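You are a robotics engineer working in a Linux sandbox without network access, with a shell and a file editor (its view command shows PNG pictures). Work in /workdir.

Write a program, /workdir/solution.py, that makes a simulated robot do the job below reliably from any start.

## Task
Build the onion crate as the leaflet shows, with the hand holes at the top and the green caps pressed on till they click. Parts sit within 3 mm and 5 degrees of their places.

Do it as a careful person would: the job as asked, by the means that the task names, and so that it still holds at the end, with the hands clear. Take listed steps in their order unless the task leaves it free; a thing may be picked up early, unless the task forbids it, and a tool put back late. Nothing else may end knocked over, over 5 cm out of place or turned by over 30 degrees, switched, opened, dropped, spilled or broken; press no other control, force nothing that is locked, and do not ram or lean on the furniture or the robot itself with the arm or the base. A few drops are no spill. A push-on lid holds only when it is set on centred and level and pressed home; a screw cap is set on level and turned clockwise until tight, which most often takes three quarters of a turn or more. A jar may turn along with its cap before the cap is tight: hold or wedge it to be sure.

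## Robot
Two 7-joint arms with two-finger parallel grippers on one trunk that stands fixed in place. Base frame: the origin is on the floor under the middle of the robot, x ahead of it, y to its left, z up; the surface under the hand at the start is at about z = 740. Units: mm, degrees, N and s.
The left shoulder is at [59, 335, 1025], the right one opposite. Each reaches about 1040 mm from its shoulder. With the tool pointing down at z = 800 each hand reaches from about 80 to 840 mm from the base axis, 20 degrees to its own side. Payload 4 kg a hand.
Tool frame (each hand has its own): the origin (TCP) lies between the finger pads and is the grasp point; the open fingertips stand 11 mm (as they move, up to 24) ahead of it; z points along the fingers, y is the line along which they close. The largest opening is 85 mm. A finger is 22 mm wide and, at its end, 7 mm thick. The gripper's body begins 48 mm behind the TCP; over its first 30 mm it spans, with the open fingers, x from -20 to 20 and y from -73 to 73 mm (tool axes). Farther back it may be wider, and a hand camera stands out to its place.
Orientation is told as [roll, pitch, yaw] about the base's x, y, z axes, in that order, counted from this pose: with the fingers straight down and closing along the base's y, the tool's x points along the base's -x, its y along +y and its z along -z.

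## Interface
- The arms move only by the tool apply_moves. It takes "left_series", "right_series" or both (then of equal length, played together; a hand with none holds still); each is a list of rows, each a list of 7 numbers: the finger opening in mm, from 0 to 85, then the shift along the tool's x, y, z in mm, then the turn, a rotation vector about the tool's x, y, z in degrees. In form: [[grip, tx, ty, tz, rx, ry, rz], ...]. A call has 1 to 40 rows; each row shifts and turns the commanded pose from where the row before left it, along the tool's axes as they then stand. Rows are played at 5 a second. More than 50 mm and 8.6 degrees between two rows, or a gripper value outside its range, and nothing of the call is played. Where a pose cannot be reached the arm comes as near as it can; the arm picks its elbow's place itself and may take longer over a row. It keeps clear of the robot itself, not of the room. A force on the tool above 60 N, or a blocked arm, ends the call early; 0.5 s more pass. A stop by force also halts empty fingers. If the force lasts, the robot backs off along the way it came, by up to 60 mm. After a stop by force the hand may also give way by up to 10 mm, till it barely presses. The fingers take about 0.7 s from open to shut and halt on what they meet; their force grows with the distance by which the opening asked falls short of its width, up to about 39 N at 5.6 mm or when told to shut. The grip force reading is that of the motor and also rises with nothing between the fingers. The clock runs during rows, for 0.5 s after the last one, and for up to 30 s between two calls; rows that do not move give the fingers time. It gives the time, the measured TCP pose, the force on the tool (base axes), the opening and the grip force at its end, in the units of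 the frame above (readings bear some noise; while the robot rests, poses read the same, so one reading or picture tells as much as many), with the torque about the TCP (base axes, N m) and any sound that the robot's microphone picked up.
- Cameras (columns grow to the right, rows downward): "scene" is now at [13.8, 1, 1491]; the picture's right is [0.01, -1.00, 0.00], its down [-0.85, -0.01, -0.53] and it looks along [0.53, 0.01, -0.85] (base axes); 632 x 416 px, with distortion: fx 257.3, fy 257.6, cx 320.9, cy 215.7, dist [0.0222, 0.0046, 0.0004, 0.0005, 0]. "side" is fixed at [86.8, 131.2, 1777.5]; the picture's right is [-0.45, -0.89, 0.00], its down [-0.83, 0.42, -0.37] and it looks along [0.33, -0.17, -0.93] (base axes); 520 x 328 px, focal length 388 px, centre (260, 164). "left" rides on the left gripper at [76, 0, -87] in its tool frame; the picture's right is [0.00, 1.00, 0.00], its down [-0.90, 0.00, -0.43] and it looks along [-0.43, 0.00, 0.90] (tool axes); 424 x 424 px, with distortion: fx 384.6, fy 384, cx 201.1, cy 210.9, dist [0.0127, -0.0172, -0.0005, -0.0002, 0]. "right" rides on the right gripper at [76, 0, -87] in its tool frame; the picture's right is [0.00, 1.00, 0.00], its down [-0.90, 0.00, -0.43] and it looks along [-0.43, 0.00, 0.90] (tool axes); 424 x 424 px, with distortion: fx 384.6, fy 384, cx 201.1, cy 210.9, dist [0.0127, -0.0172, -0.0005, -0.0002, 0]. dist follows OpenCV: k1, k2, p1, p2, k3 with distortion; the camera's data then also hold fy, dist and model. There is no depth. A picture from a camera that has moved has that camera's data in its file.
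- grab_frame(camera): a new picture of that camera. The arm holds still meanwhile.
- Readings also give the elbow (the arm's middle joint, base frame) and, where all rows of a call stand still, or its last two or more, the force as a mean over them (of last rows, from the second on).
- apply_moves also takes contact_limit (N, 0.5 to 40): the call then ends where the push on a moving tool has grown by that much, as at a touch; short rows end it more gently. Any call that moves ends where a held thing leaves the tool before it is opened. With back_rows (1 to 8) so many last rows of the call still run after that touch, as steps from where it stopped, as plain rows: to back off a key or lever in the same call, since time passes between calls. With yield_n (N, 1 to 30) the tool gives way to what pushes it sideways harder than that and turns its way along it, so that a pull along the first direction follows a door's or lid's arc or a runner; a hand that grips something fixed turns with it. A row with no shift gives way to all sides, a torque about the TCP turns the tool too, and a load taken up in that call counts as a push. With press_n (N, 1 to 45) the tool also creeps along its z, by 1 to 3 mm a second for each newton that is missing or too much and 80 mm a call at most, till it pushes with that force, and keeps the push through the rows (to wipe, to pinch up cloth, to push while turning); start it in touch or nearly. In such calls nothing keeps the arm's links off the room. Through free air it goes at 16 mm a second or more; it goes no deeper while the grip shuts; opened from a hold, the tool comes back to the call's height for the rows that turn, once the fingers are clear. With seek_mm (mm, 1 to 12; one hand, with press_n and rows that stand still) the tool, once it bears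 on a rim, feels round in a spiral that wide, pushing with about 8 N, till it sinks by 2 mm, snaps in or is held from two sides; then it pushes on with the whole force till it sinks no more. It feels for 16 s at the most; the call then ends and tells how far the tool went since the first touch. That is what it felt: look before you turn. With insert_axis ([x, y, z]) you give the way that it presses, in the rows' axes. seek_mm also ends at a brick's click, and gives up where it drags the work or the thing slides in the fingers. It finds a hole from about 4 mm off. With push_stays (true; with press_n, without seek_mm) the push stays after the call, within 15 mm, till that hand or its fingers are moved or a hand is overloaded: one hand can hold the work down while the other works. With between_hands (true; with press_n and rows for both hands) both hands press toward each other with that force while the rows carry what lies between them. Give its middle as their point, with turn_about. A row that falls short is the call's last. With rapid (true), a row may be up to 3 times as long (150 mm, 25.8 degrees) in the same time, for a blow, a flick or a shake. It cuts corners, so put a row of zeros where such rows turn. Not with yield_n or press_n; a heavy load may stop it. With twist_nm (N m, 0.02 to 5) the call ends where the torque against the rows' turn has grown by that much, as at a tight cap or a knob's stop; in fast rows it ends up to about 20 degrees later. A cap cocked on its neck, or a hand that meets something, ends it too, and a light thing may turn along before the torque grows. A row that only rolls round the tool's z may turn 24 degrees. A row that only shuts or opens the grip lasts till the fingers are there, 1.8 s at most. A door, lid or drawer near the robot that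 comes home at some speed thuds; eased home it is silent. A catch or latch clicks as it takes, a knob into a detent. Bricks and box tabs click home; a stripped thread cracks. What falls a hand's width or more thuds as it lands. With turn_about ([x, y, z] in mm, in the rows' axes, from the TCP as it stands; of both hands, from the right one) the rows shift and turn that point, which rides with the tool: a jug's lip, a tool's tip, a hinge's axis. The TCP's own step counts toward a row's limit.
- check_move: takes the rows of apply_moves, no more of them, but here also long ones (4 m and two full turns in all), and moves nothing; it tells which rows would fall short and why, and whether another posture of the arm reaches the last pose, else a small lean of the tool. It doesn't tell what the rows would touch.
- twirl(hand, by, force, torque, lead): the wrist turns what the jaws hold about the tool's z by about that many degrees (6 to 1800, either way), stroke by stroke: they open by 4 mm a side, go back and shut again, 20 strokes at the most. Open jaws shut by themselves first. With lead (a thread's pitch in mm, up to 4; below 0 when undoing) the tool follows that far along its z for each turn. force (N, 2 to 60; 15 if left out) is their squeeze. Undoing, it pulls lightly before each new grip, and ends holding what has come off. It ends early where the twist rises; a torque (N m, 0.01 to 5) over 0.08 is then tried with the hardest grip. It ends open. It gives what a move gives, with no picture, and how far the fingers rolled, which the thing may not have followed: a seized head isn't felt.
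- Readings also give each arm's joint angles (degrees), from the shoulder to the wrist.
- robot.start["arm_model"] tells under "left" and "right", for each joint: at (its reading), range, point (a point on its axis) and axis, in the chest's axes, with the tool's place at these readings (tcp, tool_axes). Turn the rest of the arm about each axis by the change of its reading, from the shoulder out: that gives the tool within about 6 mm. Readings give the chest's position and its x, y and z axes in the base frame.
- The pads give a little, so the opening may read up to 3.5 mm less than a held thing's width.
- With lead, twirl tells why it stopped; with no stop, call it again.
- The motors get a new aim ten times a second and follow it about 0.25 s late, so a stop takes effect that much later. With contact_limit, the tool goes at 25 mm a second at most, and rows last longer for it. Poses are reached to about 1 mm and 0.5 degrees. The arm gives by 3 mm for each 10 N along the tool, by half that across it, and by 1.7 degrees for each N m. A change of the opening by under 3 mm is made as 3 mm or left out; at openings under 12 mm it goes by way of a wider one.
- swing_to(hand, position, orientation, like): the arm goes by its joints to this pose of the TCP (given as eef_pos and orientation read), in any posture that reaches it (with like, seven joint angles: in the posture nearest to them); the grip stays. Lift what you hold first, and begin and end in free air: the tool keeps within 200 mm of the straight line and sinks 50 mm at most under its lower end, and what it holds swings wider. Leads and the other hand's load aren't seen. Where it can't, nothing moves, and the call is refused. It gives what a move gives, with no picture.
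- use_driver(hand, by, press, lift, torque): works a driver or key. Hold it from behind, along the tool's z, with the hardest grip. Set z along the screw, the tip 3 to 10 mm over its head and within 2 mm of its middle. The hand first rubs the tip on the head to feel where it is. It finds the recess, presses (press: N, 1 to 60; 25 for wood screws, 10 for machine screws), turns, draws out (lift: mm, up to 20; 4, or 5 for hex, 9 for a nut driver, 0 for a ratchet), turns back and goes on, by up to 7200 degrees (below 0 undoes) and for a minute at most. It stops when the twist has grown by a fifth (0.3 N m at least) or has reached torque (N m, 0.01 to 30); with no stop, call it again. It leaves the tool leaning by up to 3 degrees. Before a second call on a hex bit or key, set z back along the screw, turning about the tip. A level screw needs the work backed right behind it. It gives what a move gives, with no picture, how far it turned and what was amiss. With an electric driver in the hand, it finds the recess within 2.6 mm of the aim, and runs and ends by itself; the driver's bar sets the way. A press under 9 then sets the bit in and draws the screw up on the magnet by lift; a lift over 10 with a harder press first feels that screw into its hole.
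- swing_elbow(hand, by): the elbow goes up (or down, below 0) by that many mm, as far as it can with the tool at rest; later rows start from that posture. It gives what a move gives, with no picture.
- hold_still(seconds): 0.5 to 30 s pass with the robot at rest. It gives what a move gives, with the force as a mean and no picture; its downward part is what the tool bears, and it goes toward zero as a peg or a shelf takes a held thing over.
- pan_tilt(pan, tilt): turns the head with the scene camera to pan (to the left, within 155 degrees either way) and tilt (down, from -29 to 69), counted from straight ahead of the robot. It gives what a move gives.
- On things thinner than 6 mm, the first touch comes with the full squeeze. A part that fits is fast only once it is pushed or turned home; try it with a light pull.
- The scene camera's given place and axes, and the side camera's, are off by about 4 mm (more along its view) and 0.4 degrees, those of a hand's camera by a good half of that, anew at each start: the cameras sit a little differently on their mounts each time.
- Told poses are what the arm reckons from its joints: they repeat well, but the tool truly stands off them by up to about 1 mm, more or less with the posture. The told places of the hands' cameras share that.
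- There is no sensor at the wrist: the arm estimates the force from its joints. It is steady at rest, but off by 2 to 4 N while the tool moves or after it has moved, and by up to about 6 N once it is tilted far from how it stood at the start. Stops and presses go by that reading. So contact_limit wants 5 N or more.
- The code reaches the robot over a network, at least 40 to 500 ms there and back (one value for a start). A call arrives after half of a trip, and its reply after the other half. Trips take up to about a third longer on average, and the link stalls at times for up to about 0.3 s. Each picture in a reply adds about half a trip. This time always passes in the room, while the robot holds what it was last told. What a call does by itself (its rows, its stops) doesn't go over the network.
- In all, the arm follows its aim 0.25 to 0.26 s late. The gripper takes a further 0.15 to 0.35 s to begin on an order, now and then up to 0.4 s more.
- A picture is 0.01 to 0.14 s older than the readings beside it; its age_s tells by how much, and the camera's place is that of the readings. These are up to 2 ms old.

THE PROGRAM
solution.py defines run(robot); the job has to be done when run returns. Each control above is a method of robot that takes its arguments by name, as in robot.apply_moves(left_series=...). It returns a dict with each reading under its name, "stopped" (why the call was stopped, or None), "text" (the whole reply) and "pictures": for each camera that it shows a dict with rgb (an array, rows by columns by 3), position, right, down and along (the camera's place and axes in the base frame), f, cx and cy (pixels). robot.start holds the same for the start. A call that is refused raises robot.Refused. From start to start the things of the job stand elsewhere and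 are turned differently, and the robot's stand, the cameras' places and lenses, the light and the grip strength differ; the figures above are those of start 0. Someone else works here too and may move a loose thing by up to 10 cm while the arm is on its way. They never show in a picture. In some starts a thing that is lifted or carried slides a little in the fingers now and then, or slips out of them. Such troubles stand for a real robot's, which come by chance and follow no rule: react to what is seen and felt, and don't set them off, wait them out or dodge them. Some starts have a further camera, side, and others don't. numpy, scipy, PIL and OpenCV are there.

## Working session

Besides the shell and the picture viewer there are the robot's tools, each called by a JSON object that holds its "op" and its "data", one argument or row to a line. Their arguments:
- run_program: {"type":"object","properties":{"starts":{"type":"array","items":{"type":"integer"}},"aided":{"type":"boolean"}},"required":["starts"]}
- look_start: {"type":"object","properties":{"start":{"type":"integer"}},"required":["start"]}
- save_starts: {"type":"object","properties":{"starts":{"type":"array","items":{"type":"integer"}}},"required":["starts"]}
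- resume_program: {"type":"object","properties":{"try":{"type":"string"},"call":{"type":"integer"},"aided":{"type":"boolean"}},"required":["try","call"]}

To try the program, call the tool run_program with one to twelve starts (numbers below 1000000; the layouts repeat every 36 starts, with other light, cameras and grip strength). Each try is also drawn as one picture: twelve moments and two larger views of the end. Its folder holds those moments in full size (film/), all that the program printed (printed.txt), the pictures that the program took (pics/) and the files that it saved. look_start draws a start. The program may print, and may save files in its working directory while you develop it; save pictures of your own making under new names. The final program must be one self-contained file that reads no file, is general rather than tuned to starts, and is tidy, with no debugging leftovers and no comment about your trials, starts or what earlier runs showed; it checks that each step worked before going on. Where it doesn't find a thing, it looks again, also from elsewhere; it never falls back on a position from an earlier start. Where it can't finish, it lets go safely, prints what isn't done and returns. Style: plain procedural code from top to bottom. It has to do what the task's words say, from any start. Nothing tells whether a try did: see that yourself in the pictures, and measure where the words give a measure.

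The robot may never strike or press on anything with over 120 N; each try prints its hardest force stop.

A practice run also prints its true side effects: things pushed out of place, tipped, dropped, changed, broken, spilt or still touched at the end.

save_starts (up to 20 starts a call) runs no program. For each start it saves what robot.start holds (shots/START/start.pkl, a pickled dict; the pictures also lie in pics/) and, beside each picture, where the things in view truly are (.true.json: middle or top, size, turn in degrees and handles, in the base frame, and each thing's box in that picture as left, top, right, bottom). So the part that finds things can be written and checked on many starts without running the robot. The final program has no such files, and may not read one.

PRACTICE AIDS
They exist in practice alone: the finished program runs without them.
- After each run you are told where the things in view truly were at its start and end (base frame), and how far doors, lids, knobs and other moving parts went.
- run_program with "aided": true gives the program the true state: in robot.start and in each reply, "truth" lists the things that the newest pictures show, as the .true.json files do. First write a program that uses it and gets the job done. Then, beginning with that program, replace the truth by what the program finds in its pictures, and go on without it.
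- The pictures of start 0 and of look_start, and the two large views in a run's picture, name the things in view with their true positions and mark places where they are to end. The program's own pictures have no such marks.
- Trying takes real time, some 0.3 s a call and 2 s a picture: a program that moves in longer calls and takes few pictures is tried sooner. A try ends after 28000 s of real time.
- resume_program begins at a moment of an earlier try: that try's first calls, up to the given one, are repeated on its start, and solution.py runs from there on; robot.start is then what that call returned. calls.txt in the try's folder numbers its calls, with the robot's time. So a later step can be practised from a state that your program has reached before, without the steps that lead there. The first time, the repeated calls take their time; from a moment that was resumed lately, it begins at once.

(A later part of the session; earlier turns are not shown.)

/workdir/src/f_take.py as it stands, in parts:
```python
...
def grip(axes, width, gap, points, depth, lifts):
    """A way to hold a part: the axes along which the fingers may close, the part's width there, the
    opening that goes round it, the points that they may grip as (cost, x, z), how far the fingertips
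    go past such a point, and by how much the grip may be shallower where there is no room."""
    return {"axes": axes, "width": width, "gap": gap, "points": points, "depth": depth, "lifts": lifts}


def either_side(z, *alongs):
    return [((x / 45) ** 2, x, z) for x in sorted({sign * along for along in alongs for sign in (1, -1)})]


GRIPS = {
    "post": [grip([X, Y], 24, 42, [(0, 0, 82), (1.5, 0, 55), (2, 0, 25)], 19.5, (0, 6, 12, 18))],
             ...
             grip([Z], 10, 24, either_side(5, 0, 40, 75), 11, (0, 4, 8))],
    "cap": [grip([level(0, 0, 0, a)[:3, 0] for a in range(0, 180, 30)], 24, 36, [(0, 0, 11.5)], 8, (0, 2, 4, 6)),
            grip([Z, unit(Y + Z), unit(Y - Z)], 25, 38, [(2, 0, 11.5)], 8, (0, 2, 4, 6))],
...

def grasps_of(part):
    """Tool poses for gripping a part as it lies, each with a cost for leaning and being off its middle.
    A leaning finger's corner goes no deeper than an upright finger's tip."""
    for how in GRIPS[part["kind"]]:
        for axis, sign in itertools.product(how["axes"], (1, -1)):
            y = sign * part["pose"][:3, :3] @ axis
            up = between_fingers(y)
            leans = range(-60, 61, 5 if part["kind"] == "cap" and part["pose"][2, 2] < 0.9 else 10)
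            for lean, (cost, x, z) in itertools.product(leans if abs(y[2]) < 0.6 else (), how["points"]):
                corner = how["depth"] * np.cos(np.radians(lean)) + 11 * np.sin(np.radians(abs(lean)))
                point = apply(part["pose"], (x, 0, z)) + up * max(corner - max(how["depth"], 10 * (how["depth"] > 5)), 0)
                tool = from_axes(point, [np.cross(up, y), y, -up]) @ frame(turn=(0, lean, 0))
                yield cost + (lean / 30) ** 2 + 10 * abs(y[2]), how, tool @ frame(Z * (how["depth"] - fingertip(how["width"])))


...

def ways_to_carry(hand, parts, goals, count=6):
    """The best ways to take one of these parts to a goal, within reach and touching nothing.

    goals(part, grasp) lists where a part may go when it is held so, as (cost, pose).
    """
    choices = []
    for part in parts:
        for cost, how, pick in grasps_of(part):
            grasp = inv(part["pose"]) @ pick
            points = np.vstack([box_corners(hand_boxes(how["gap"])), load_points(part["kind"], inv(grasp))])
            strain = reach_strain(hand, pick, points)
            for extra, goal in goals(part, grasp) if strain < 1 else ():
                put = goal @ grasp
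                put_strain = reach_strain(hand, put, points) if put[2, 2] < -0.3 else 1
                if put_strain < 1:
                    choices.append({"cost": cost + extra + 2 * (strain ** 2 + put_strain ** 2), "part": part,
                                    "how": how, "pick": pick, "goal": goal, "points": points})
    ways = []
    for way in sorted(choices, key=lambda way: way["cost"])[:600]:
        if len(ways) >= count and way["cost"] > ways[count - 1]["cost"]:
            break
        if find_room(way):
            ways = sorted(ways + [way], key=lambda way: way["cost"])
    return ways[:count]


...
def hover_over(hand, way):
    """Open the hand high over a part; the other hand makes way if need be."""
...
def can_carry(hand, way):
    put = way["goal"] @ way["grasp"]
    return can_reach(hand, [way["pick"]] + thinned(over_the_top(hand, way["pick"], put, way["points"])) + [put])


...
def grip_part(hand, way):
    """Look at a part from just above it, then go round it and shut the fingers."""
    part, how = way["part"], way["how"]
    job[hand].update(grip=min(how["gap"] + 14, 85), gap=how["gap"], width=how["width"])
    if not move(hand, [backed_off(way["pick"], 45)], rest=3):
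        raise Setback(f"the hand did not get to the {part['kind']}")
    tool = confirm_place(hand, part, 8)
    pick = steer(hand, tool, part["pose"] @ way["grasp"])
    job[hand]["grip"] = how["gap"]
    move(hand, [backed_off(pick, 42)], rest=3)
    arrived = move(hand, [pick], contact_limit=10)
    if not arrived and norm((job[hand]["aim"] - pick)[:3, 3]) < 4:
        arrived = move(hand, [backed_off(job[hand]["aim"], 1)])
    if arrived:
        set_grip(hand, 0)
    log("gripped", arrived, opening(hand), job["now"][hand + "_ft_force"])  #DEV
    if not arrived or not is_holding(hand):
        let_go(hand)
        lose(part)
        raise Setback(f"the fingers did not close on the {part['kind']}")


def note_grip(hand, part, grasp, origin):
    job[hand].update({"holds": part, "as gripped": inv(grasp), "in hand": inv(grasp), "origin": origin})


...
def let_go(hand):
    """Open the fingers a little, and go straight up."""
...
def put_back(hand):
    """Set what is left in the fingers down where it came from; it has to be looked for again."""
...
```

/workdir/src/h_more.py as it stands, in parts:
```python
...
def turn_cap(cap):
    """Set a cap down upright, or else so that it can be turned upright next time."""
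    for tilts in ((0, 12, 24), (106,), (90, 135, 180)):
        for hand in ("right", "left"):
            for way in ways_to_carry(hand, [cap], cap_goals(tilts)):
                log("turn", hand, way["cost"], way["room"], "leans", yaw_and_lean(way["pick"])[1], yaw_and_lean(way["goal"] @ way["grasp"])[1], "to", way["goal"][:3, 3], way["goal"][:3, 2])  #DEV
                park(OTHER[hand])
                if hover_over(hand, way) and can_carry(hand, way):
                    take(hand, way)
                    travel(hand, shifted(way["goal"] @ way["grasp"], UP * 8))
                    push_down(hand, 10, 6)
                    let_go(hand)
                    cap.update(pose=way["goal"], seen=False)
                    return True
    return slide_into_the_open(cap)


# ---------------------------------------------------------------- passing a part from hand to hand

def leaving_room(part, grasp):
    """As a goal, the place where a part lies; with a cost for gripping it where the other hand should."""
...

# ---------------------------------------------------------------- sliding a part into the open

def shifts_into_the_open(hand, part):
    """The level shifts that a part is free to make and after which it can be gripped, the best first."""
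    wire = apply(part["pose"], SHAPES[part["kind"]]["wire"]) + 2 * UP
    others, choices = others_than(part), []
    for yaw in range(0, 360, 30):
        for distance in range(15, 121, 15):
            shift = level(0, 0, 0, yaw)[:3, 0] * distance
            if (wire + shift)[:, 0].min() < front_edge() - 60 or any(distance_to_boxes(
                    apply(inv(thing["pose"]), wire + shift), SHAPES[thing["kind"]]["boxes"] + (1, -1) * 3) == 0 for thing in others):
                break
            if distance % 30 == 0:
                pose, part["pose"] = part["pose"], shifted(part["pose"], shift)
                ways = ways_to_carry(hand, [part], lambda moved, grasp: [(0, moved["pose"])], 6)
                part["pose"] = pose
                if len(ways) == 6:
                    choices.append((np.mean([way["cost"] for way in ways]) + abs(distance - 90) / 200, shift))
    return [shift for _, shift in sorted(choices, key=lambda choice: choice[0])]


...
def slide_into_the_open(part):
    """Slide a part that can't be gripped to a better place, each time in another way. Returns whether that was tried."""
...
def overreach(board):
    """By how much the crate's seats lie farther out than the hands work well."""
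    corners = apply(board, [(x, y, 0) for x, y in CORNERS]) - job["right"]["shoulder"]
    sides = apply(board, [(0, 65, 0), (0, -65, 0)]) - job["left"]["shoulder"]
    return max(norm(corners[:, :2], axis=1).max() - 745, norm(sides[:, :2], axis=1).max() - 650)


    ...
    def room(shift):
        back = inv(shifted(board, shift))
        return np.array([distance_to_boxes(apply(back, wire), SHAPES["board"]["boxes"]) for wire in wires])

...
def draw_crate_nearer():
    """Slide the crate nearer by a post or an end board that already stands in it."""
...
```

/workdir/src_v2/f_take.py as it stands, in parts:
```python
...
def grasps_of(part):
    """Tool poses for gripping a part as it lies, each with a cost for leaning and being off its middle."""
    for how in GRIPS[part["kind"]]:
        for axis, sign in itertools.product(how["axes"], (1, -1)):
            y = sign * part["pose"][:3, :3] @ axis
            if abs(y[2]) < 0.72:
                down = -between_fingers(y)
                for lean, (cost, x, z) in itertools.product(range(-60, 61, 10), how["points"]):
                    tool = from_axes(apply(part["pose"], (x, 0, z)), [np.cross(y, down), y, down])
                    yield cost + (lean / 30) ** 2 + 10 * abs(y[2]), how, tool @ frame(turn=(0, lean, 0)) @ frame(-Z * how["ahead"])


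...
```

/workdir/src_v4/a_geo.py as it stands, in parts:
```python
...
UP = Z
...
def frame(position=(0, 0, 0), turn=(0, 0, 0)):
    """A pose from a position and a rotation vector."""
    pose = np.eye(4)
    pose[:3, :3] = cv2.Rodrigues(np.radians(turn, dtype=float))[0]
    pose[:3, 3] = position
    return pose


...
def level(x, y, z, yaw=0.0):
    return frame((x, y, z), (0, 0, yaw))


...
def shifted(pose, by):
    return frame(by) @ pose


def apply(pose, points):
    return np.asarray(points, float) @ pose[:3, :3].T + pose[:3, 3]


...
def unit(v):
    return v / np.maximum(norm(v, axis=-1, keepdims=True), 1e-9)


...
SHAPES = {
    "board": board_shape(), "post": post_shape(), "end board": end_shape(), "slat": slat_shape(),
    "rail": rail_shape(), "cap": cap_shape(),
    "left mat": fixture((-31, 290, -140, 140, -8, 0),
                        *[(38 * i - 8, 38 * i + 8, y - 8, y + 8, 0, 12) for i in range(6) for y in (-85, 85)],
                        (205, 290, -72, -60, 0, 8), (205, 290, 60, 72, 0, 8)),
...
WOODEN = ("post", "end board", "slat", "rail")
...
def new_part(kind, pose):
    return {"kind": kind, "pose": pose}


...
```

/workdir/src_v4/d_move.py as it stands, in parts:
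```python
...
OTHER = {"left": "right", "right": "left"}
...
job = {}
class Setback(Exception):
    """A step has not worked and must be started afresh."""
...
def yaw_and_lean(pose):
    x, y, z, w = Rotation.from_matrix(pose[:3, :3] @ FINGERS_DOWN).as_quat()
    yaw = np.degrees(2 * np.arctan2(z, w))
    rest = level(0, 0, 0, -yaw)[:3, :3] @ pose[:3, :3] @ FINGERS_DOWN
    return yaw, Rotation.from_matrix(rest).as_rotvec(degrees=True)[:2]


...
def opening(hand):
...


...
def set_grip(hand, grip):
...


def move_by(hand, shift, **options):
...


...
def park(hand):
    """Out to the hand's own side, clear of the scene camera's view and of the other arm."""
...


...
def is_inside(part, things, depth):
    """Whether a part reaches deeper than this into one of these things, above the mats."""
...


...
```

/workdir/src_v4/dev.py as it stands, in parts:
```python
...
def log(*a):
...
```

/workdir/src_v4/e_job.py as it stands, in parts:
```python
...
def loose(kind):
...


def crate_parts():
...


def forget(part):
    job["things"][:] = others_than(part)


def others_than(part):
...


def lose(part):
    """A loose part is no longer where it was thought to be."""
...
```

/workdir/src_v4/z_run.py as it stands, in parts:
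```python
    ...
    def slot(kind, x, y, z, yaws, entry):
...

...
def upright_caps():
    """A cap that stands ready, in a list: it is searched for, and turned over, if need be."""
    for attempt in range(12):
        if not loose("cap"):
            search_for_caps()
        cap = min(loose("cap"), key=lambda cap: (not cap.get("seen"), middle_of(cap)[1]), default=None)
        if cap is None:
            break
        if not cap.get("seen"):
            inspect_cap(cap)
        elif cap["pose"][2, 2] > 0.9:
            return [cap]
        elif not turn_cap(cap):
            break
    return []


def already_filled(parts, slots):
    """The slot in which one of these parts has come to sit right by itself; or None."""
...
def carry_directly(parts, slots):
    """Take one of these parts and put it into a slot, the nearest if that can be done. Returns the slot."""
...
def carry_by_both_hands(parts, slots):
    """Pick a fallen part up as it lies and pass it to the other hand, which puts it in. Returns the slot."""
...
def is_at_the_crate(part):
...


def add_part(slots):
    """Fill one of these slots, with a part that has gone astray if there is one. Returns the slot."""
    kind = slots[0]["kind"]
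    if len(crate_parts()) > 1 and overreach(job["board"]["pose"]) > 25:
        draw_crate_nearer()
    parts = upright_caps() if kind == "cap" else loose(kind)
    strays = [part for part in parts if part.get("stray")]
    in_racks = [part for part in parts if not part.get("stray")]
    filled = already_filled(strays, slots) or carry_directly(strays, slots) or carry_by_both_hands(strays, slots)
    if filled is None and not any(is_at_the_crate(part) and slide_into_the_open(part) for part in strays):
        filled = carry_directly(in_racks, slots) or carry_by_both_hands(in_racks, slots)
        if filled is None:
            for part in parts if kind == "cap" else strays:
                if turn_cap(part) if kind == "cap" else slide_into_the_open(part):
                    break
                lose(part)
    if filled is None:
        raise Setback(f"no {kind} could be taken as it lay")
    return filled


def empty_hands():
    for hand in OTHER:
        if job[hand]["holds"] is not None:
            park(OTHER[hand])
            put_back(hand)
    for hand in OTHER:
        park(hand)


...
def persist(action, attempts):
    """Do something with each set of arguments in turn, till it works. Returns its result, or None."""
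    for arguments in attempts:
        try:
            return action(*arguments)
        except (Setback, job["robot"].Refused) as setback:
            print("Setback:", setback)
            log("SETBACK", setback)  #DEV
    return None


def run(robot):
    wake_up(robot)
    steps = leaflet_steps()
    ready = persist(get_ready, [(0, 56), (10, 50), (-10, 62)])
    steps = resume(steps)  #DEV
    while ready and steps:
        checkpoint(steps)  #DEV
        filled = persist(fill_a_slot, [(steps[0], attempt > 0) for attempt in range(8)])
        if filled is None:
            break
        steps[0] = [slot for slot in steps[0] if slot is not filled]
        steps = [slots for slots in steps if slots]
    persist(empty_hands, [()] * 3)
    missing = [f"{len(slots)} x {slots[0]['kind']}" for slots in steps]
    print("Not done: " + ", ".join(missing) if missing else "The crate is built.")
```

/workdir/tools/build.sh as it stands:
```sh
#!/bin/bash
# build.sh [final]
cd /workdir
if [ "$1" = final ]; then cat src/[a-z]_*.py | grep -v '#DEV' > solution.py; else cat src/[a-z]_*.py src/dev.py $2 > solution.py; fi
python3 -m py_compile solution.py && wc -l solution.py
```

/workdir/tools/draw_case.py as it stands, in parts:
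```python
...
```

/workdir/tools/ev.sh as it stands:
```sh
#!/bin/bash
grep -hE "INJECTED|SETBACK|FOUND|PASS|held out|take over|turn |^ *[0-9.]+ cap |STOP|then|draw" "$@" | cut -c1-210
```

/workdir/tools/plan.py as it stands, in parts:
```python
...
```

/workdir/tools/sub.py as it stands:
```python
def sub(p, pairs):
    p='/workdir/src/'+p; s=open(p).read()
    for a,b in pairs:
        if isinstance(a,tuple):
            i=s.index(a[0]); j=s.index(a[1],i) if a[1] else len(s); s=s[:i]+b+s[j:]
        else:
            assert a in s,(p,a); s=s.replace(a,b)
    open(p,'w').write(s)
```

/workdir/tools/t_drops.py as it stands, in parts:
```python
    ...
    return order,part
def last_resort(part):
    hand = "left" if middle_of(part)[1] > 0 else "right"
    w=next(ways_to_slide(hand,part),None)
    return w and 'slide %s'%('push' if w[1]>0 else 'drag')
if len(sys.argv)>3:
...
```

View /workdir/view/a.png

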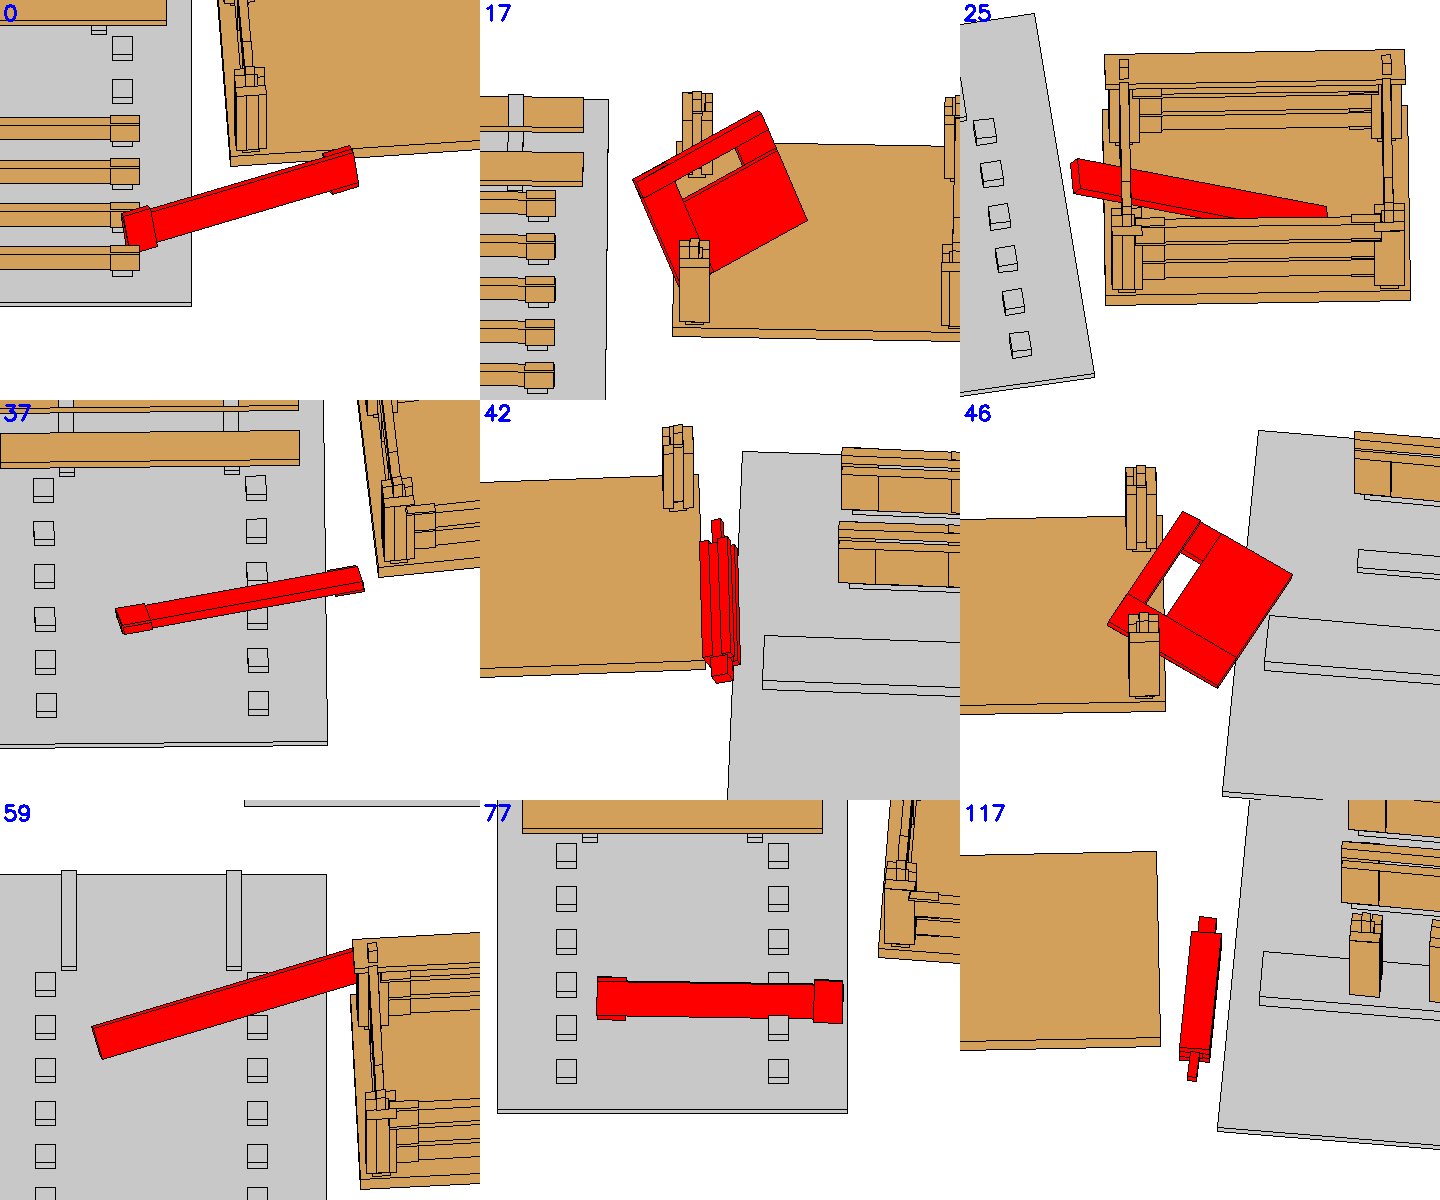

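```bash
cd /workdir; cat > /tmp/e2.py <<'EOF'
exec(open('tools/sub.py').read())
sub('f_take.py', [
(('GRIPS = {','    "cap": [grip('), '''POST_POINTS = [(0, 0, 82), (1.5, 0, 55), (2, 0, 25)]
GRIPS = {
    "post": [grip([X, Y], 24, 42, POST_POINTS, 19.5, (0, 6, 12, 18)),
             grip([X, Y], 24, 31, [(cost + 2, x, z) for cost, x, z in POST_POINTS], 4, (0, 5, 8, 11))],
    "end board": [grip([Y], 7, 26, either_side(78, 0, 12, 24, 36, 46), 20, (0, 8, 16, 24)),
                  grip([Z], 66, 73, either_side(33, 0, 8), 2.2, (0, 1, 2)),
                  grip([Z], 16, 23, either_side(94, 0, 8), 2.2, (0, 1, 2)),
                  grip([Y], 7, 22, [(3, 0, 20), (3, 40, 20), (3, -40, 20), (3, 40, 51), (3, -40, 51)], 12, (0, 8, 16))],
    "slat": [grip([Y], 7, 18, either_side(16, 0, 15, 30, 50), 12, (0, 4, 8, 12, 17)),
             grip([Z], 27, 37, either_side(17, 0, 25, 52), 2.2, (0, 1, 2))],
    "rail": [grip([Y], 26, 34, either_side(5, 0, 20, 50, 75, 95), 9, (0, 2, 4, 6, 8)),
             grip([Z], 10, 20, either_side(5, 0, 40, 75), 11, (0, 4, 8, 13))],
'''),
('def grasps_of(part):', 'def grasps_of(part, grips):'),
('    for how in GRIPS[part["kind"]]:\n', '    for how in grips:\n'),
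('abs(y[2]) < 0.6', 'abs(y[2]) < 0.72'),
('def ways_to_carry(hand, parts, goals, count=6):', 'def ways_to_carry(hand, parts, goals, count=6, grips=None):'),
('in grasps_of(part):', 'in grasps_of(part, grips or GRIPS[part["kind"]]):'),
('''        set_grip(hand, 0)
    log("gripped"''', '''        set_grip(hand, 0)
    if how.get("any width"):
        job[hand]["width"] = max(opening(hand), 7)
    log("gripped"'''),
])
sub('e_job.py', [('''        forget(part)
        job["lost"].append(part)
''', '''        forget(part)
        job["lost"].append(part)
        part["losses"] = part.get("losses", 0) + 1
''')])
sub('h_more.py', [
('''# ---------------------------------------------------------------- sliding a part into the open
''', '''# ---------------------------------------------------------------- bringing a part into the open

def pinch_across(part):
    """A grip that closes level on the edges of a slat or a rail, however that has rolled."""
    form, turn = SHAPES[part["kind"]], part["pose"][:3, :3]
    across = unit(np.cross(UP, turn[:, 0])) @ turn
    width, height = np.ptp(form["wire"] @ np.c_[across, np.cross(X, across)], axis=0)
    how = grip([across], width, width + 6, either_side(form["middle"][2], 0, 25, 50, 70), height / 2 - 1,
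               np.arange(0, height / 2 + 3, 3))
    return {**how, "any width": True}


def free_lanes(part, grasp):
    """As goals, the free places between the slats' pegs and on the post rack, for a part rolled as it is held."""
    form, roll = SHAPES[part["kind"]], np.degrees(np.arctan2(-grasp[2, 1], grasp[1, 1]))
    lanes = [job["left mat"]["pose"] @ level(80, 0, 0), job["right mat"]["pose"] @ level(0, 0, 17, 90)]
    for lane, yaw, flip in itertools.product(lanes, (0, 180), (0, 180)):
        rolled = level(0, 0, 0, yaw) @ frame(turn=(roll + flip, 0, 0)) @ frame(-form["middle"])
        goal = lane @ shifted(rolled, -UP * apply(rolled, form["outline"])[:, 2].min())
        if (goal @ grasp)[2, 2] < 0 and not is_inside(
                new_part(part["kind"], goal), [thing for thing in others_than(part) if "mat" not in thing["kind"]], -5):
            yield 0, goal


def lay_in_the_open(part):
    """Pinch a slat or a rail as it lies and lay it down where there is room. Returns whether that was tried."""
    for hand in OTHER if part["kind"] in ("slat", "rail") else ():
        for way in ways_to_carry(hand, [part], free_lanes, 3, [pinch_across(part)]):
            log("PINCH", hand, way["cost"], way["room"], way["how"]["width"], way["grasp"][:3, 3], yaw_and_lean(way["pick"]), way["goal"][:3, 3])  #DEV
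            park(OTHER[hand])
            if hover_over(hand, way) and can_carry(hand, way):
                grip_part(hand, way)
                note_grip(hand, part, way["grasp"], way["goal"])
                job[hand]["gap"] = 50
                move_by(hand, UP * 24, stride=8)
                put_back(hand)
                return True
    return False

'''),
('''    """The level shifts that a part is free to make and after which it can be gripped, the best first."""''',
 '''    """The level shifts that a part is free to make; first those after which it can be gripped best."""'''),
('''            if distance % 30 == 0:
''', '''            if distance % 30 == 0 or distance == 15:
'''),
('''                if len(ways) == 6:
                    choices.append((np.mean([way["cost"] for way in ways]) + abs(distance - 90) / 200, shift))
''', '''                costs = [way["cost"] for way in ways] + [30] * (6 - len(ways))
                choices.append((np.mean(costs) + abs(distance - 90) / 50, shift))
'''),
('''    let_go(hand)
    lose(part)
    return True
''', '''    let_go(hand)
    lose(part)
    return True


def make_ready(part):
    """Turn, lift or slide a part that can't be put in from how it lies. Returns whether anything was tried."""
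    return (turn_cap(part) if part["kind"] == "cap" else lay_in_the_open(part)) or slide_into_the_open(part)
'''),
('''                    return True
    return slide_into_the_open(cap)
''', '''                    return True
    return False
'''),
('''    """Set a cap down upright, or else so that it can be turned upright next time."""''',
 '''    """Set a cap down upright, or else so that it can be turned upright next time. Returns whether that was tried."""'''),
])
sub('z_run.py', [
('elif not turn_cap(cap):', 'elif not make_ready(cap):'),
(('    parts = upright_caps() if kind', 'def empty_hands'), '''    parts = upright_caps() if kind == "cap" else loose(kind)
    strays = [part for part in parts if part.get("stray")]
    in_racks = [part for part in parts if not part.get("stray")]
    willing = [part for part in strays if part["losses"] % 3 or not make_ready(part)]
    filled = already_filled(willing, slots) or carry_directly(willing, slots) or carry_by_both_hands(willing, slots)
    if filled is None and not job["lost"] and not any(is_at_the_crate(part) and make_ready(part) for part in strays):
        filled = carry_directly(in_racks, slots) or carry_by_both_hands(in_racks, slots)
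        if filled is None and not any(make_ready(part) for part in parts):
            for part in parts:
                lose(part)
    if filled is None:
        raise Setback(f"no {kind} could be taken as it lay")
    return filled


'''),
('for attempt in range(8)]', 'for attempt in range(10)]'),
])
EOF
python3 /tmp/e2.py; sed -n '/^def add_part/,/^def empty_hands/p' src/z_run.py
```

```text
def add_part(slots):
    """Fill one of these slots, with a part that has gone astray if there is one. Returns the slot."""
    kind = slots[0]["kind"]
    if len(crate_parts()) > 1 and overreach(job["board"]["pose"]) > 25:
        draw_crate_nearer()
    parts = upright_caps() if kind == "cap" else loose(kind)
    strays = [part for part in parts if part.get("stray")]
    in_racks = [part for part in parts if not part.get("stray")]
    willing = [part for part in strays if part["losses"] % 3 or not make_ready(part)]
    filled = already_filled(willing, slots) or carry_directly(willing, slots) or carry_by_both_hands(willing, slots)
    if filled is None and not job["lost"] and not any(is_at_the_crate(part) and make_ready(part) for part in strays):
        filled = carry_directly(in_racks, slots) or carry_by_both_hands(in_racks, slots)
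        if filled is None and not any(make_ready(part) for part in parts):
            for part in parts:
                lose(part)
    if filled is None:
        raise Setback(f"no {kind} could be taken as it lay")
    return filled


def empty_hands():
```

```bash
cd /workdir; cat > /tmp/e3.py <<'EOF'
exec(open('tools/sub.py').read())
sub('z_run.py', [
(('def add_part(slots):', 'def empty_hands'), '''def carry(parts, slots):
    return carry_directly(parts, slots) or carry_by_both_hands([part for part in parts if part["kind"] in WOODEN], slots)


def move_first(parts):
    """Bring one of these parts into a better place, if there is a way, and then start afresh."""
    for part in parts:
        if make_ready(part):
            raise Setback(f"the {part['kind']} had to be moved first")


def add_part(slots):
    """Fill one of these slots, with a part that has gone astray if there is one. Returns the slot."""
    kind = slots[0]["kind"]
    if len(crate_parts()) > 1 and overreach(job["board"]["pose"]) > 25:
        draw_crate_nearer()
    parts = upright_caps() if kind == "cap" else loose(kind)
    strays = [part for part in parts if part.get("stray")]
    filled = already_filled(strays, slots)
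    if filled is None:
        move_first(part for part in strays if part["losses"] % 3 == 0)
        filled = carry(strays, slots)
    if filled is None:
        move_first(filter(is_at_the_crate, strays))
        filled = carry([part for part in parts if not part.get("stray")], slots)
    if filled is None:
        move_first(parts if kind == "cap" else strays)
        for part in parts:
            lose(part)
        raise Setback(f"no {kind} could be taken as it lay")
    return filled


'''),
('''        except (Setback, job["robot"].Refused) as setback:
''', '''        except (Setback, job["robot"].Refused, ValueError, IndexError, cv2.error) as setback:
'''),
('''            log("SETBACK", setback)  #DEV
''', '''            log("SETBACK", setback, "" if isinstance(setback, Setback) else "TRACE " + __import__("traceback").format_exc())  #DEV
'''),
])
EOF
python3 /tmp/e3.py; python3 - <<'EOF'
s=open('/workdir/tools/t_drops.py').read()
s=s.replace('''def last_resort(part):
''','''def last_resort(part):
    for hand in OTHER if part['kind'] in ('slat','rail') else ():
        for w in ways_to_carry(hand,[part],free_lanes,3,[pinch_across(part)]): return 'pinch %s %.1f w%d lift %d'%(hand,w['cost'],w['how']['width'],w['room'][1])
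''')
open('/workdir/tools/t_drops.py','w').write(s)
EOF
export OMP_NUM_THREADS=1 OPENBLAS_NUM_THREADS=1; (python3 tools/t_drops.py 1 0 1 0 17 25 37 42 46 59 77 117 & python3 tools/drops.py 2 300; wait)
```

```text
0 L17 N7 row9 slat at [361 241 764] onboard [-117 -123    6] long 6 ytilt 40: -  direct left 7.3 lift 8 21s
17 L33 N5 row32 end board at [537 160 797] onboard [-85  12  39] long 0 ytilt 44:  direct left 7.7 lift 0 0s
25 L20 N13 row12 rail at [518  49 828] onboard [-45 -31  70] long 34 ytilt 2:  direct left 5.8 lift 8 3s
37 L5 N11 row8 slat at [400 302 760] onboard [-235  -99    2] long 1 ytilt 52:  pinch left 0.7 w30 lift 3 2s
42 L3 N3 row5 post at [521 -60 756] onboard [135 -28  -1] long 1 ytilt 20:  slide push 5s
46 L20 N4 row12 end board at [ 560 -146  758] onboard [151   6   0] long 3 ytilt 84: -  NONE 3s
59 L28 N13 row6 rail at [631 249 763] onboard [-210   79    5] long 2 ytilt 38:  pinch left 0.5 w26 lift 3 6s
77 L27 N11 row6 slat at [370 282 759] onboard [-245 -137    1] long 0 ytilt 61:  pinch left 0.4 w32 lift 3 1s
117 L20 N0 row16 post at [ 506 -151  751] onboard [154 -46  -6] long 0 ytilt 0:  direct right 3.6 lift 8 0s
300
```

```bash
cd /workdir; export OMP_NUM_THREADS=1 OPENBLAS_NUM_THREADS=1; nohup nice -n 19 python3 tools/t_drops.py 2 0 1 > /tmp/d2.txt 2>&1 &
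cd /workdir; grep -nE "CHECKPOINT|SETBACK|STOP|WAY" runs/021_start64/log.txt | tail -16 | cut -c1-170; awk '$0 ~ /7[4-7][0-9]\./' runs/021_start64/calls.txt | cut -c1-120 | head -40
```

```text
286: 685.9 CHECKPOINT call 420 slat 1 cpu 56.82
287: 685.9 WAY left slat 0.83 room (2.0, 12) grasp [-2.06 -0.   41.47] [ 0.   -9.98] rolls -66 117
309: 736.0 CHECKPOINT call 452 rail 2 cpu 63.13
310: 736.0 WAY left rail 0.11 room (4.0, 0) grasp [ 0.   -0.   19.61] [0.   0.02] rolls -78 134
314: 756.7    STOP stopped in row 5 (left hand): the held thing left the tool; the commanded pose is now the measured one
315: 756.7 SETBACK the rail slipped from the fingers
326: 791.2 WAY left rail 0.85 room (4.0, 0) grasp [-0.01  0.   19.61] [ 0.   -0.02] rolls -81 -44
340: 843.0 CHECKPOINT call 508 rail 1 cpu 78.87
341: 843.0 SETBACK no rail could be taken as it lay
352: 874.4 SETBACK no rail could be taken as it lay
363: 910.4 SETBACK no rail could be taken as it lay
374: 945.7 SETBACK no rail could be taken as it lay
385: 982.0 SETBACK no rail could be taken as it lay
397:1020.3 SETBACK no rail could be taken as it lay
408:1056.7 SETBACK no rail could be taken as it lay
419:1093.8 SETBACK no rail could be taken as it lay
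453 743.1 s apply_moves
454 743.6 s check_move
455 745.5 s apply_moves
456 745.7 s check_move
457 747.6 s apply_moves
458 747.8 s grab_frame
459 749.4 s apply_moves
460 751.8 s apply_moves
461 753.9 s apply_moves
462 755.2 s apply_moves
463 756.7 s apply_moves
464 761.4 s apply_moves
465 763.5 s apply_moves
466 764.8 s apply_moves
467 766.3 s apply_moves
468 768.6 s apply_moves
469 769.1 s check_move
470 772.7 s apply_moves
471 772.9 s grab_frame
472 774.3 s check_move
473 776.4 s apply_moves
474 776.6 s grab_frame
475 777.6 s check_move
```

```bash
cd /workdir; cat > /tmp/x.py <<'EOF'
RESUME = ("021_start64", 508)
DROP = {"cap": 0.5, "rows": (3, 14)}
def resume(steps):
    for t in job["things"]: t.setdefault("losses", 1) if t.get("stray") else None
    return job.pop("steps", steps)
EOF
tools/build.sh dev /tmp/x.py
```

```text
2305 solution.py
```

{"op": "resume_program", "data": {
  "try": "021_start64",
  "call": 508
}}

```text
start 64: the program ran to its end; ended at 1428 s after 306 calls; force stops 0; side effects: none; picture: runs/022_start64/film.png
truly, at the start (base frame, mm): bottom board middle [624.0, 35.0, 749.0], turned -87.0 degrees; slat middle [460.0, 320.0, 765.0], turned -90.0 degrees; slat middle [498.0, 320.0, 765.0], turned -90.0 degrees; slat middle [536.0, 320.0, 765.0], turned -90.0 degrees; slat middle [574.0, 320.0, 765.0], turned -90.0 degrees; slat middle [612.0, 320.0, 765.0], turned -90.0 degrees; slat middle [650.0, 320.0, 765.0], turned -90.0 degrees; top rail middle [682.0, 320.0, 761.0], turned -90.0 degrees; top rail middle [730.0, 320.0, 761.0], turned -90.0 degrees; corner post middle [545.0, -169.0, 820.0], turned -87.0 degrees; corner post middle [549.0, -233.0, 820.0], turned -87.0 degrees; corner post middle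 [552.0, -297.0, 820.0], turned -87.0 degrees; corner post middle [556.0, -361.0, 820.0], turned -87.0 degrees; end board middle [630.0, -261.0, 799.0], turned -87.0 degrees; end board middle [695.0, -257.0, 799.0], turned -87.0 degrees; ball cap middle [433.0, -134.0, 759.0], turned -55.0 degrees
truly, at the end (base frame, mm): bottom board middle [573.0, 31.0, 749.0], turned -90.0 degrees; slat middle [639.0, 31.0, 775.0], turned 89.0 degrees; slat middle [509.0, 32.0, 809.0], turned -91.0 degrees; slat middle [508.0, 32.0, 843.0], turned -91.0 degrees; slat middle [639.0, 31.0, 809.0], turned 89.0 degrees; slat middle [509.0, 32.0, 775.0], turned -91.0 degrees; slat middle [639.0, 31.0, 843.0], turned 89.0 degrees; top rail middle [639.0, 31.0, 866.0], turned -90.0 degrees; top rail middle [155.0, 144.0, 51.0], turned 149.0 degrees; corner post middle [507.0, -73.0, 812.0], turned -1.0 degrees; corner post middle [509.0, 136.0, 812.0], turned -89.0 degrees; corner post middle [637.0, -74.0, 812.0], turned 90.0 degrees; corner post middle [639.0, 136.0, 812.0], turned 180.0 degrees; end board middle [572.0, -74.0, 809.0], turned 0.0 degrees; end board middle [575.0, 136.0, 809.0], turned 180.0 degrees; ball cap middle [509.0, 136.0, 883.0], turned -112.0 degrees
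Setback: the rail is not where it was
Setback: the cap slipped from the fingers
The crate is built.
```

```bash
cd /workdir; head -70 runs/022_start64/log.txt | cut -c1-220; ls runs/022_start64 | head -30
```

```text
 844.2 CHECKPOINT call 509 rail 1 cpu 1.07
 844.2 PINCH left 0.22 (3.8, np.float64(3.0)) 23.02 [ -0.01 -11.73  13.6 ] (np.float64(77.79313547560696), array([-0.,  0.])) [540.02 324.63 758.27]
 854.7    resync left [ -5.21  -3.75 -32.85   0.81  -0.29   2.  ]
 861.6 take rail [-0.26 -0.26 -0.35  0.   -0.33  0.25] found 0.1 303 lag [0.1  0.16 0.24] None
 861.6 SETBACK the rail is not where it was 
 869.1 board [ 0.3  -0.52  0.    0.   -0.   -0.05] 0.71 0.0 [573.46  31.2  758.     0.    -0.   -90.6 ]
 873.1    view left 45 2 -116
 877.4    view left 135 6 -45
 881.0    view left 225 7 -27
 886.9    view left 315 6 121
 886.9 stock 0.92 []
 886.9    stray rail 987.41 0.98 731 [666.19 323.34 762.62] [-0.3   0.95  0.02] [-0.    0.03 -1.  ]
 886.9    stray rail 987.39 0.98 731 [666.19 323.34 762.61] [ 0.3  -0.95 -0.02] [-0.    0.03 -1.  ]
 886.9    stray rail 986.77 0.98 732 [666.19 323.35 762.65] [ 0.3  -0.95 -0.02] [ 0.    0.03 -1.  ]
 886.9 FOUND rail [666.19 323.34 762.62] on board [-292.86   90.42   -0.38   -2.1     0.28 -161.9 ] None
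 886.9 WAY left rail 0.15 room (5.5, 0) grasp [ 0.36  0.   19.61] [-0.    1.42] rolls -60 -57
 908.3 take rail [ 0.18  0.21 -0.   -0.   -0.04  0.  ] found 1.0 206 lag [-0.12  0.35  0.24] None
 914.5 gripped True 25.9 [0.2, -0.4, 1.9]
 918.9   crate [ 0.39  0.55 -0.17] 0.67 3 46 [-0.85  0.97  0.57]
 918.9   held [-0.34  0.11  1.41 -0.02 -0.2  -0.16] f 0.96 343 None
 918.9   off [-0.47 -0.39 34.68 -0.27 -0.1   0.21] 0.98
 923.9   crate [-0.22 -0.09  0.  ] 0.66 3 58 [-1.2  0.9  0.4]
 923.9   held [ 0.14 -0.01 -0.19  0.01  0.09 -0.02] f 0.94 331 None
 923.9   off [-0.02 -0.15  0.04  0.29 -0.04  0.11] 0.43
 929.2   push 28.16 8 - [  0.4   0.6 -24.7] [-1.5, -1.5, 8.9]
 929.2 down short 0.8
 931.3   push 11.2 14 - [0.4 0.1 0. ] [-3.1, 0.2, 21.7]
 937.5   crate [-0.4   0.07  0.09] 0.65 3 47 [-1.73  1.01  0.19]
 937.5 placed [ 0.23 -0.36  0.08 -0.08  0.06  0.02] 0.9 0.47 0.22  None
 937.5 CHECKPOINT call 558 cap 4 cpu 17.02
 948.0    view right 315 4 72
 952.7    view right 225 4 15
 958.8    resync right [-0.41  2.78 -4.22  0.4   0.4  -0.  ]
 958.8    view right 135 4 -42
 963.1    view right 45 6 -104
 963.1    green [ 7.5 -5.   0. ] 3.21
 963.1    hole 0.09 [-0.77  0.31  0.56]
 963.1    outline 0.62
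 963.1 cap [ 462.04 -402.64  758.08] tilt 0.0 [-0.  0.  1.] 0.85
 963.1 WAY right cap 0.34 room (2.1, 0) grasp [ 0.    0.   27.22] [ 0. -0.] rolls -15 -132
 978.2 take cap [-0.08  0.19 -0.   -0.    0.   -0.  ] found 0.69 40 lag [-0.33  0.69  0.57] None
 984.5 gripped True 23.5 [-0.2, 0.5, 0.6]
 984.5    in fingers [ 0.33  0.18  0.23 -0.11 -0.09  0.38] 0.54
 986.1 INJECTED drop of cap [493.7, -182.5, 946.9] on board [214.95 -78.42 188.9 ] thud
 991.2    NEW heard thud
 991.2    STOP the held thing left the tool; the commanded pose is now the measured one
 991.2 SETBACK the cap slipped from the fingers 
1009.9 board [ 0.26  0.48  0.   -0.    0.   -0.03] 0.66 0.0 [574.42  31.51 758.     0.    -0.   -90.51]
1017.9    view right 315 16 108
1022.6    view right 225 3 16
1027.2    view right 135 3 -42
1032.0    view right 45 3 -123
1032.0    green [ 5. -5.  0.] 3.29
1032.0    hole 0.03 [-0.84  0.46  0.29]
1032.0    outline 0.65
1032.0 cap [ 472.6  -302.79  758.49] tilt 0.0 [0. 0. 1.] 0.78
1032.0 WAY right cap 0.28 room (2.5, 0) grasp [-0.    0.   27.22] [ 0. -0.] rolls 121 17
1051.2 take cap [ 0.66  0.37  0.    0.   -0.   -0.  ] found 0.85 31 lag [ 0.64 -0.41 -0.91] None
1057.3 gripped True 23.5 [1.7, 2.3, 1.8]
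1057.3    in fingers [-0.03 -0.14 -0.18 -0.01 -0.11  0.01] 0.81
1063.2   crate [ 1.48 -0.41 -0.14] 0.62 3 91 [ 1.58  0.75 -0.41]
1063.2   held [ 0.02 -0.05  0.54 -0.   -0.    0.  ] f 0.67 23 None
1063.2   off [-0.96  0.76 34.14  0.03 -0.11  0.52] 1.23
1068.0   crate [-0.48  0.16 -0.05] 0.64 3 91 [ 1.16  0.94 -0.37]
1068.0   held [-0.01  0.   -0.03  0.    0.    0.  ] f 0.65 27 None
1068.0   off [-0.03 -0.08 -0.21  0.05 -0.11  0.11] 0.1
1072.1   push 17.43 7 - [  0.6  -0.1 -14.4] [1.2, 1.6, 5.1]
1072.1 down short 0.69
1075.4    NEW heard snap
1075.4   push 22.4 28 - [  0.9   1.6 -13.5] [0.5, -0.3, 18.1]
calls.txt
film
film.png
k001_take_rail.pkl
k002_board.pkl
k003_lost_rail.pkl
k004_take_rail.pkl
k005_held_rail.pkl
k006_held_rail.pkl
k007_placed_rail.pkl
k008_cap.pkl
k009_take_cap.pkl
k010_gripped_cap.pkl
k011_board.pkl
k012_cap.pkl
k013_take_cap.pkl
k014_gripped_cap.pkl
k015_held_cap.pkl
k016_held_cap.pkl
k017_cap.pkl
k018_take_cap.pkl
k019_gripped_cap.pkl
k020_held_cap.pkl
k021_held_cap.pkl
k022_held_cap.pkl
k023_placed_cap.pkl
k024_cap.pkl
k025_cap.pkl
k026_take_cap.pkl
k027_gripped_cap.pkl
```

View /workdir/runs/022_start64/film.png

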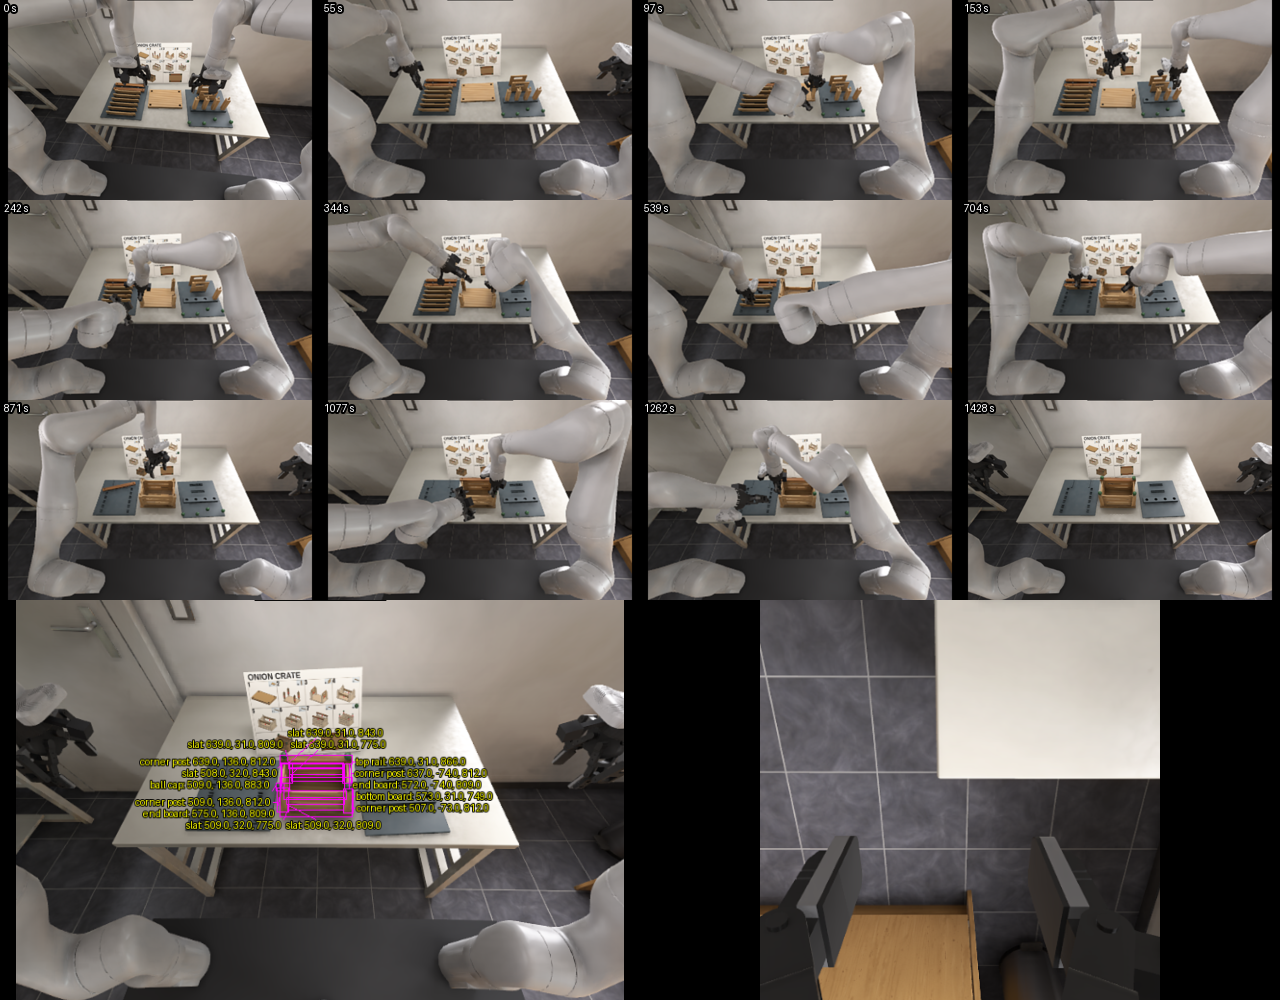

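```bash
cd /workdir; wc -l /tmp/d2.txt; cat /tmp/d2.txt | sed 's/.*: //; s/- //g' | awk '{print $1, ($1=="slide"?$2:"")}' | sort | uniq -c; cat /tmp/d2.txt | grep -E "NONE|slide|pinch" | sort -n; tools/ev.sh runs/022_start64/log.txt | tail -20; grep "  crate" runs/022_start64/log.txt | awk '{for(i=1;i<=NF;i++) if($i ~ /\]$/){printf "%s ", $(i+1); break}}'
```

```text
300 /tmp/d2.txt
    185 direct 
     94 pass 
     13 pinch 
      3 slide drag
      5 slide push
2 L28 N8 row17 slat at [542 168 756] onboard [-134  -14   -1] long 0 ytilt 0: -  slide push 45s
17 L30 N1 row7 post at [ 378 -197  772] onboard [ -3 314  14] long 12 ytilt 69: -  slide push 22s
46 L10 N8 row7 slat at [556 243 760] onboard [-256   46    2] long 0 ytilt 55: -  pinch left 0.2 w31 lift 3 3s
91 L6 N11 row8 slat at [584 320 759] onboard [ -36 -236    1] long 1 ytilt 54:  pinch left 0.6 w31 lift 3 1s
108 L10 N10 row25 slat at [572  39 814] onboard [-51  41  56] long 31 ytilt 57: -  pinch left 1.1 w34 lift 9 7s
125 L31 N7 row10 slat at [576  75 758] onboard [ 93 102   0] long 1 ytilt 60: -  pinch left 5.1 w32 lift 9 6s
142 L11 N7 row8 slat at [577 275 750] onboard [-145   62   -7] long 2 ytilt 75: -  pinch left 2.0 w34 lift 9 2s
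153 L3 N9 row7 slat at [470 238 759] onboard [-165  -68    1] long 3 ytilt 48: -  pinch left 0.5 w29 lift 3 4s
164 L30 N1 row5 post at [ 389 -239  759] onboard [-21 353   1] long 0 ytilt 0: -  slide push 16s
165 L14 N7 row6 slat at [525 242 759] onboard [  5 253   1] long 1 ytilt 52: -  pinch left 0.6 w30 lift 3 3s
171 L14 N8 row15 slat at [575  80 754] onboard [50 89 -3] long 0 ytilt 43: -  slide drag 30s
193 L9 N10 row5 slat at [453 407 761] onboard [-277  -24    3] long 0 ytilt 51: -  pinch left 0.3 w30 lift 3 3s
212 L35 N10 row7 slat at [594 319 760] onboard [-16 215   2] long 1 ytilt 51: -  pinch left 0.7 w30 lift 3 3s
216 L34 N9 row9 slat at [453  72 743] onboard [ -59 -113  -14] long 0 ytilt 90: -  slide drag 21s
222 L6 N9 row7 slat at [587 351 759] onboard [ -41 -268    1] long 0 ytilt 61: -  pinch left 0.2 w32 lift 3 2s
230 L34 N12 row17 rail at [660 185 744] onboard [-134  110  -13] long 0 ytilt 0: -  slide push 21s
257 L17 N10 row15 slat at [514 268 756] onboard [-133   30   -1] long 1 ytilt 67: -  slide drag 12s
261 L21 N2 row6 post at [ 430 -228  773] onboard [ -1 340  15] long 11 ytilt 18: -  slide push 125s
263 L13 N9 row5 slat at [507 332 760] onboard [-262   28    2] long 1 ytilt 50: -  pinch left 0.6 w30 lift 3 2s
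276 L4 N7 row9 slat at [410 241 760] onboard [-218 -125    2] long 1 ytilt 51: -  pinch left 0.7 w30 lift 3 2s
283 L18 N10 row15 slat at [544 186 764] onboard [-151    5    6] long 0 ytilt 0: -  pinch right 4.6 w6 lift 3 41s
 861.6 SETBACK the rail is not where it was 
 886.9 FOUND rail [666.19 323.34 762.62] on board [-292.86   90.42   -0.38   -2.1     0.28 -161.9 ] None
 963.1 cap [ 462.04 -402.64  758.08] tilt 0.0 [-0.  0.  1.] 0.85
 986.1 INJECTED drop of cap [493.7, -182.5, 946.9] on board [214.95 -78.42 188.9 ] thud
 991.2    STOP the held thing left the tool; the commanded pose is now the measured one
 991.2 SETBACK the cap slipped from the fingers 
1032.0 cap [ 472.6  -302.79  758.49] tilt 0.0 [0. 0. 1.] 0.78
1105.1 cap [ 434.85 -230.01  758.27] tilt 0.0 [0. 0. 1.] 0.78
1230.0 cap [ 433.12 -135.43  757.91] tilt 0.0 [0. 0. 1.] 0.77
1301.9 cap [ 445.01 -292.48  758.77] tilt 81.76 [ 0.98 -0.15  0.14] 0.7
1301.9 turn right 3.74 (1.9, 2) leans [  0. -35.] [ 0.   34.76] to [ 551.97 -268.21  766.83] [-0.1   0.18  0.98]
1348.2 cap [ 552.25 -271.02  775.81] tilt 0.0 [-0.  0.  1.] 0.83
0.67 0.66 0.65 0.62 0.64 0.69 0.68 0.69 0.66 0.75 0.73 0.73 0.74 0.79 
```

```bash
cd /workdir; python3 tools/draw_case.py 2 2 17 164 171 216 230 257 261 283; awk '{print $NF+0}' /tmp/d2.txt | sort -n | awk '{a[NR]=$1} END{print a[int(NR/2)], a[int(NR*.9)], a[NR]}'; grep -c ": - " /tmp/d2.txt; grep -E "direct|pass" /tmp/d2.txt | sed 's/ at .*: / /; s/- //g' | awk '{c=$8; b=(c<2)?"<2":(c<4)?"<4":(c<7)?"<7":">7"; k=($5=="end")?"end":$5; if($5=="end"){c=$9; b=(c<2)?"<2":(c<4)?"<4":(c<7)?"<7":">7"; print k,$7,b} else print k,$6,b}' | sort | uniq -c
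```

```text
1 7 125
34
      4 end direct <2
      3 end direct <4
      2 end direct <7
      2 end direct >7
     15 end pass <2
      3 end pass <4
      3 end pass <7
     16 post direct <2
     18 post direct <4
     19 post direct <7
     11 post direct >7
     10 post pass <4
      5 post pass <7
     41 rail direct <2
      7 rail direct <4
      1 rail direct <7
      2 rail direct >7
     44 slat direct <2
      5 slat direct <4
      4 slat direct <7
      6 slat direct >7
     15 slat pass <2
     25 slat pass <4
     11 slat pass <7
      7 slat pass >7
```

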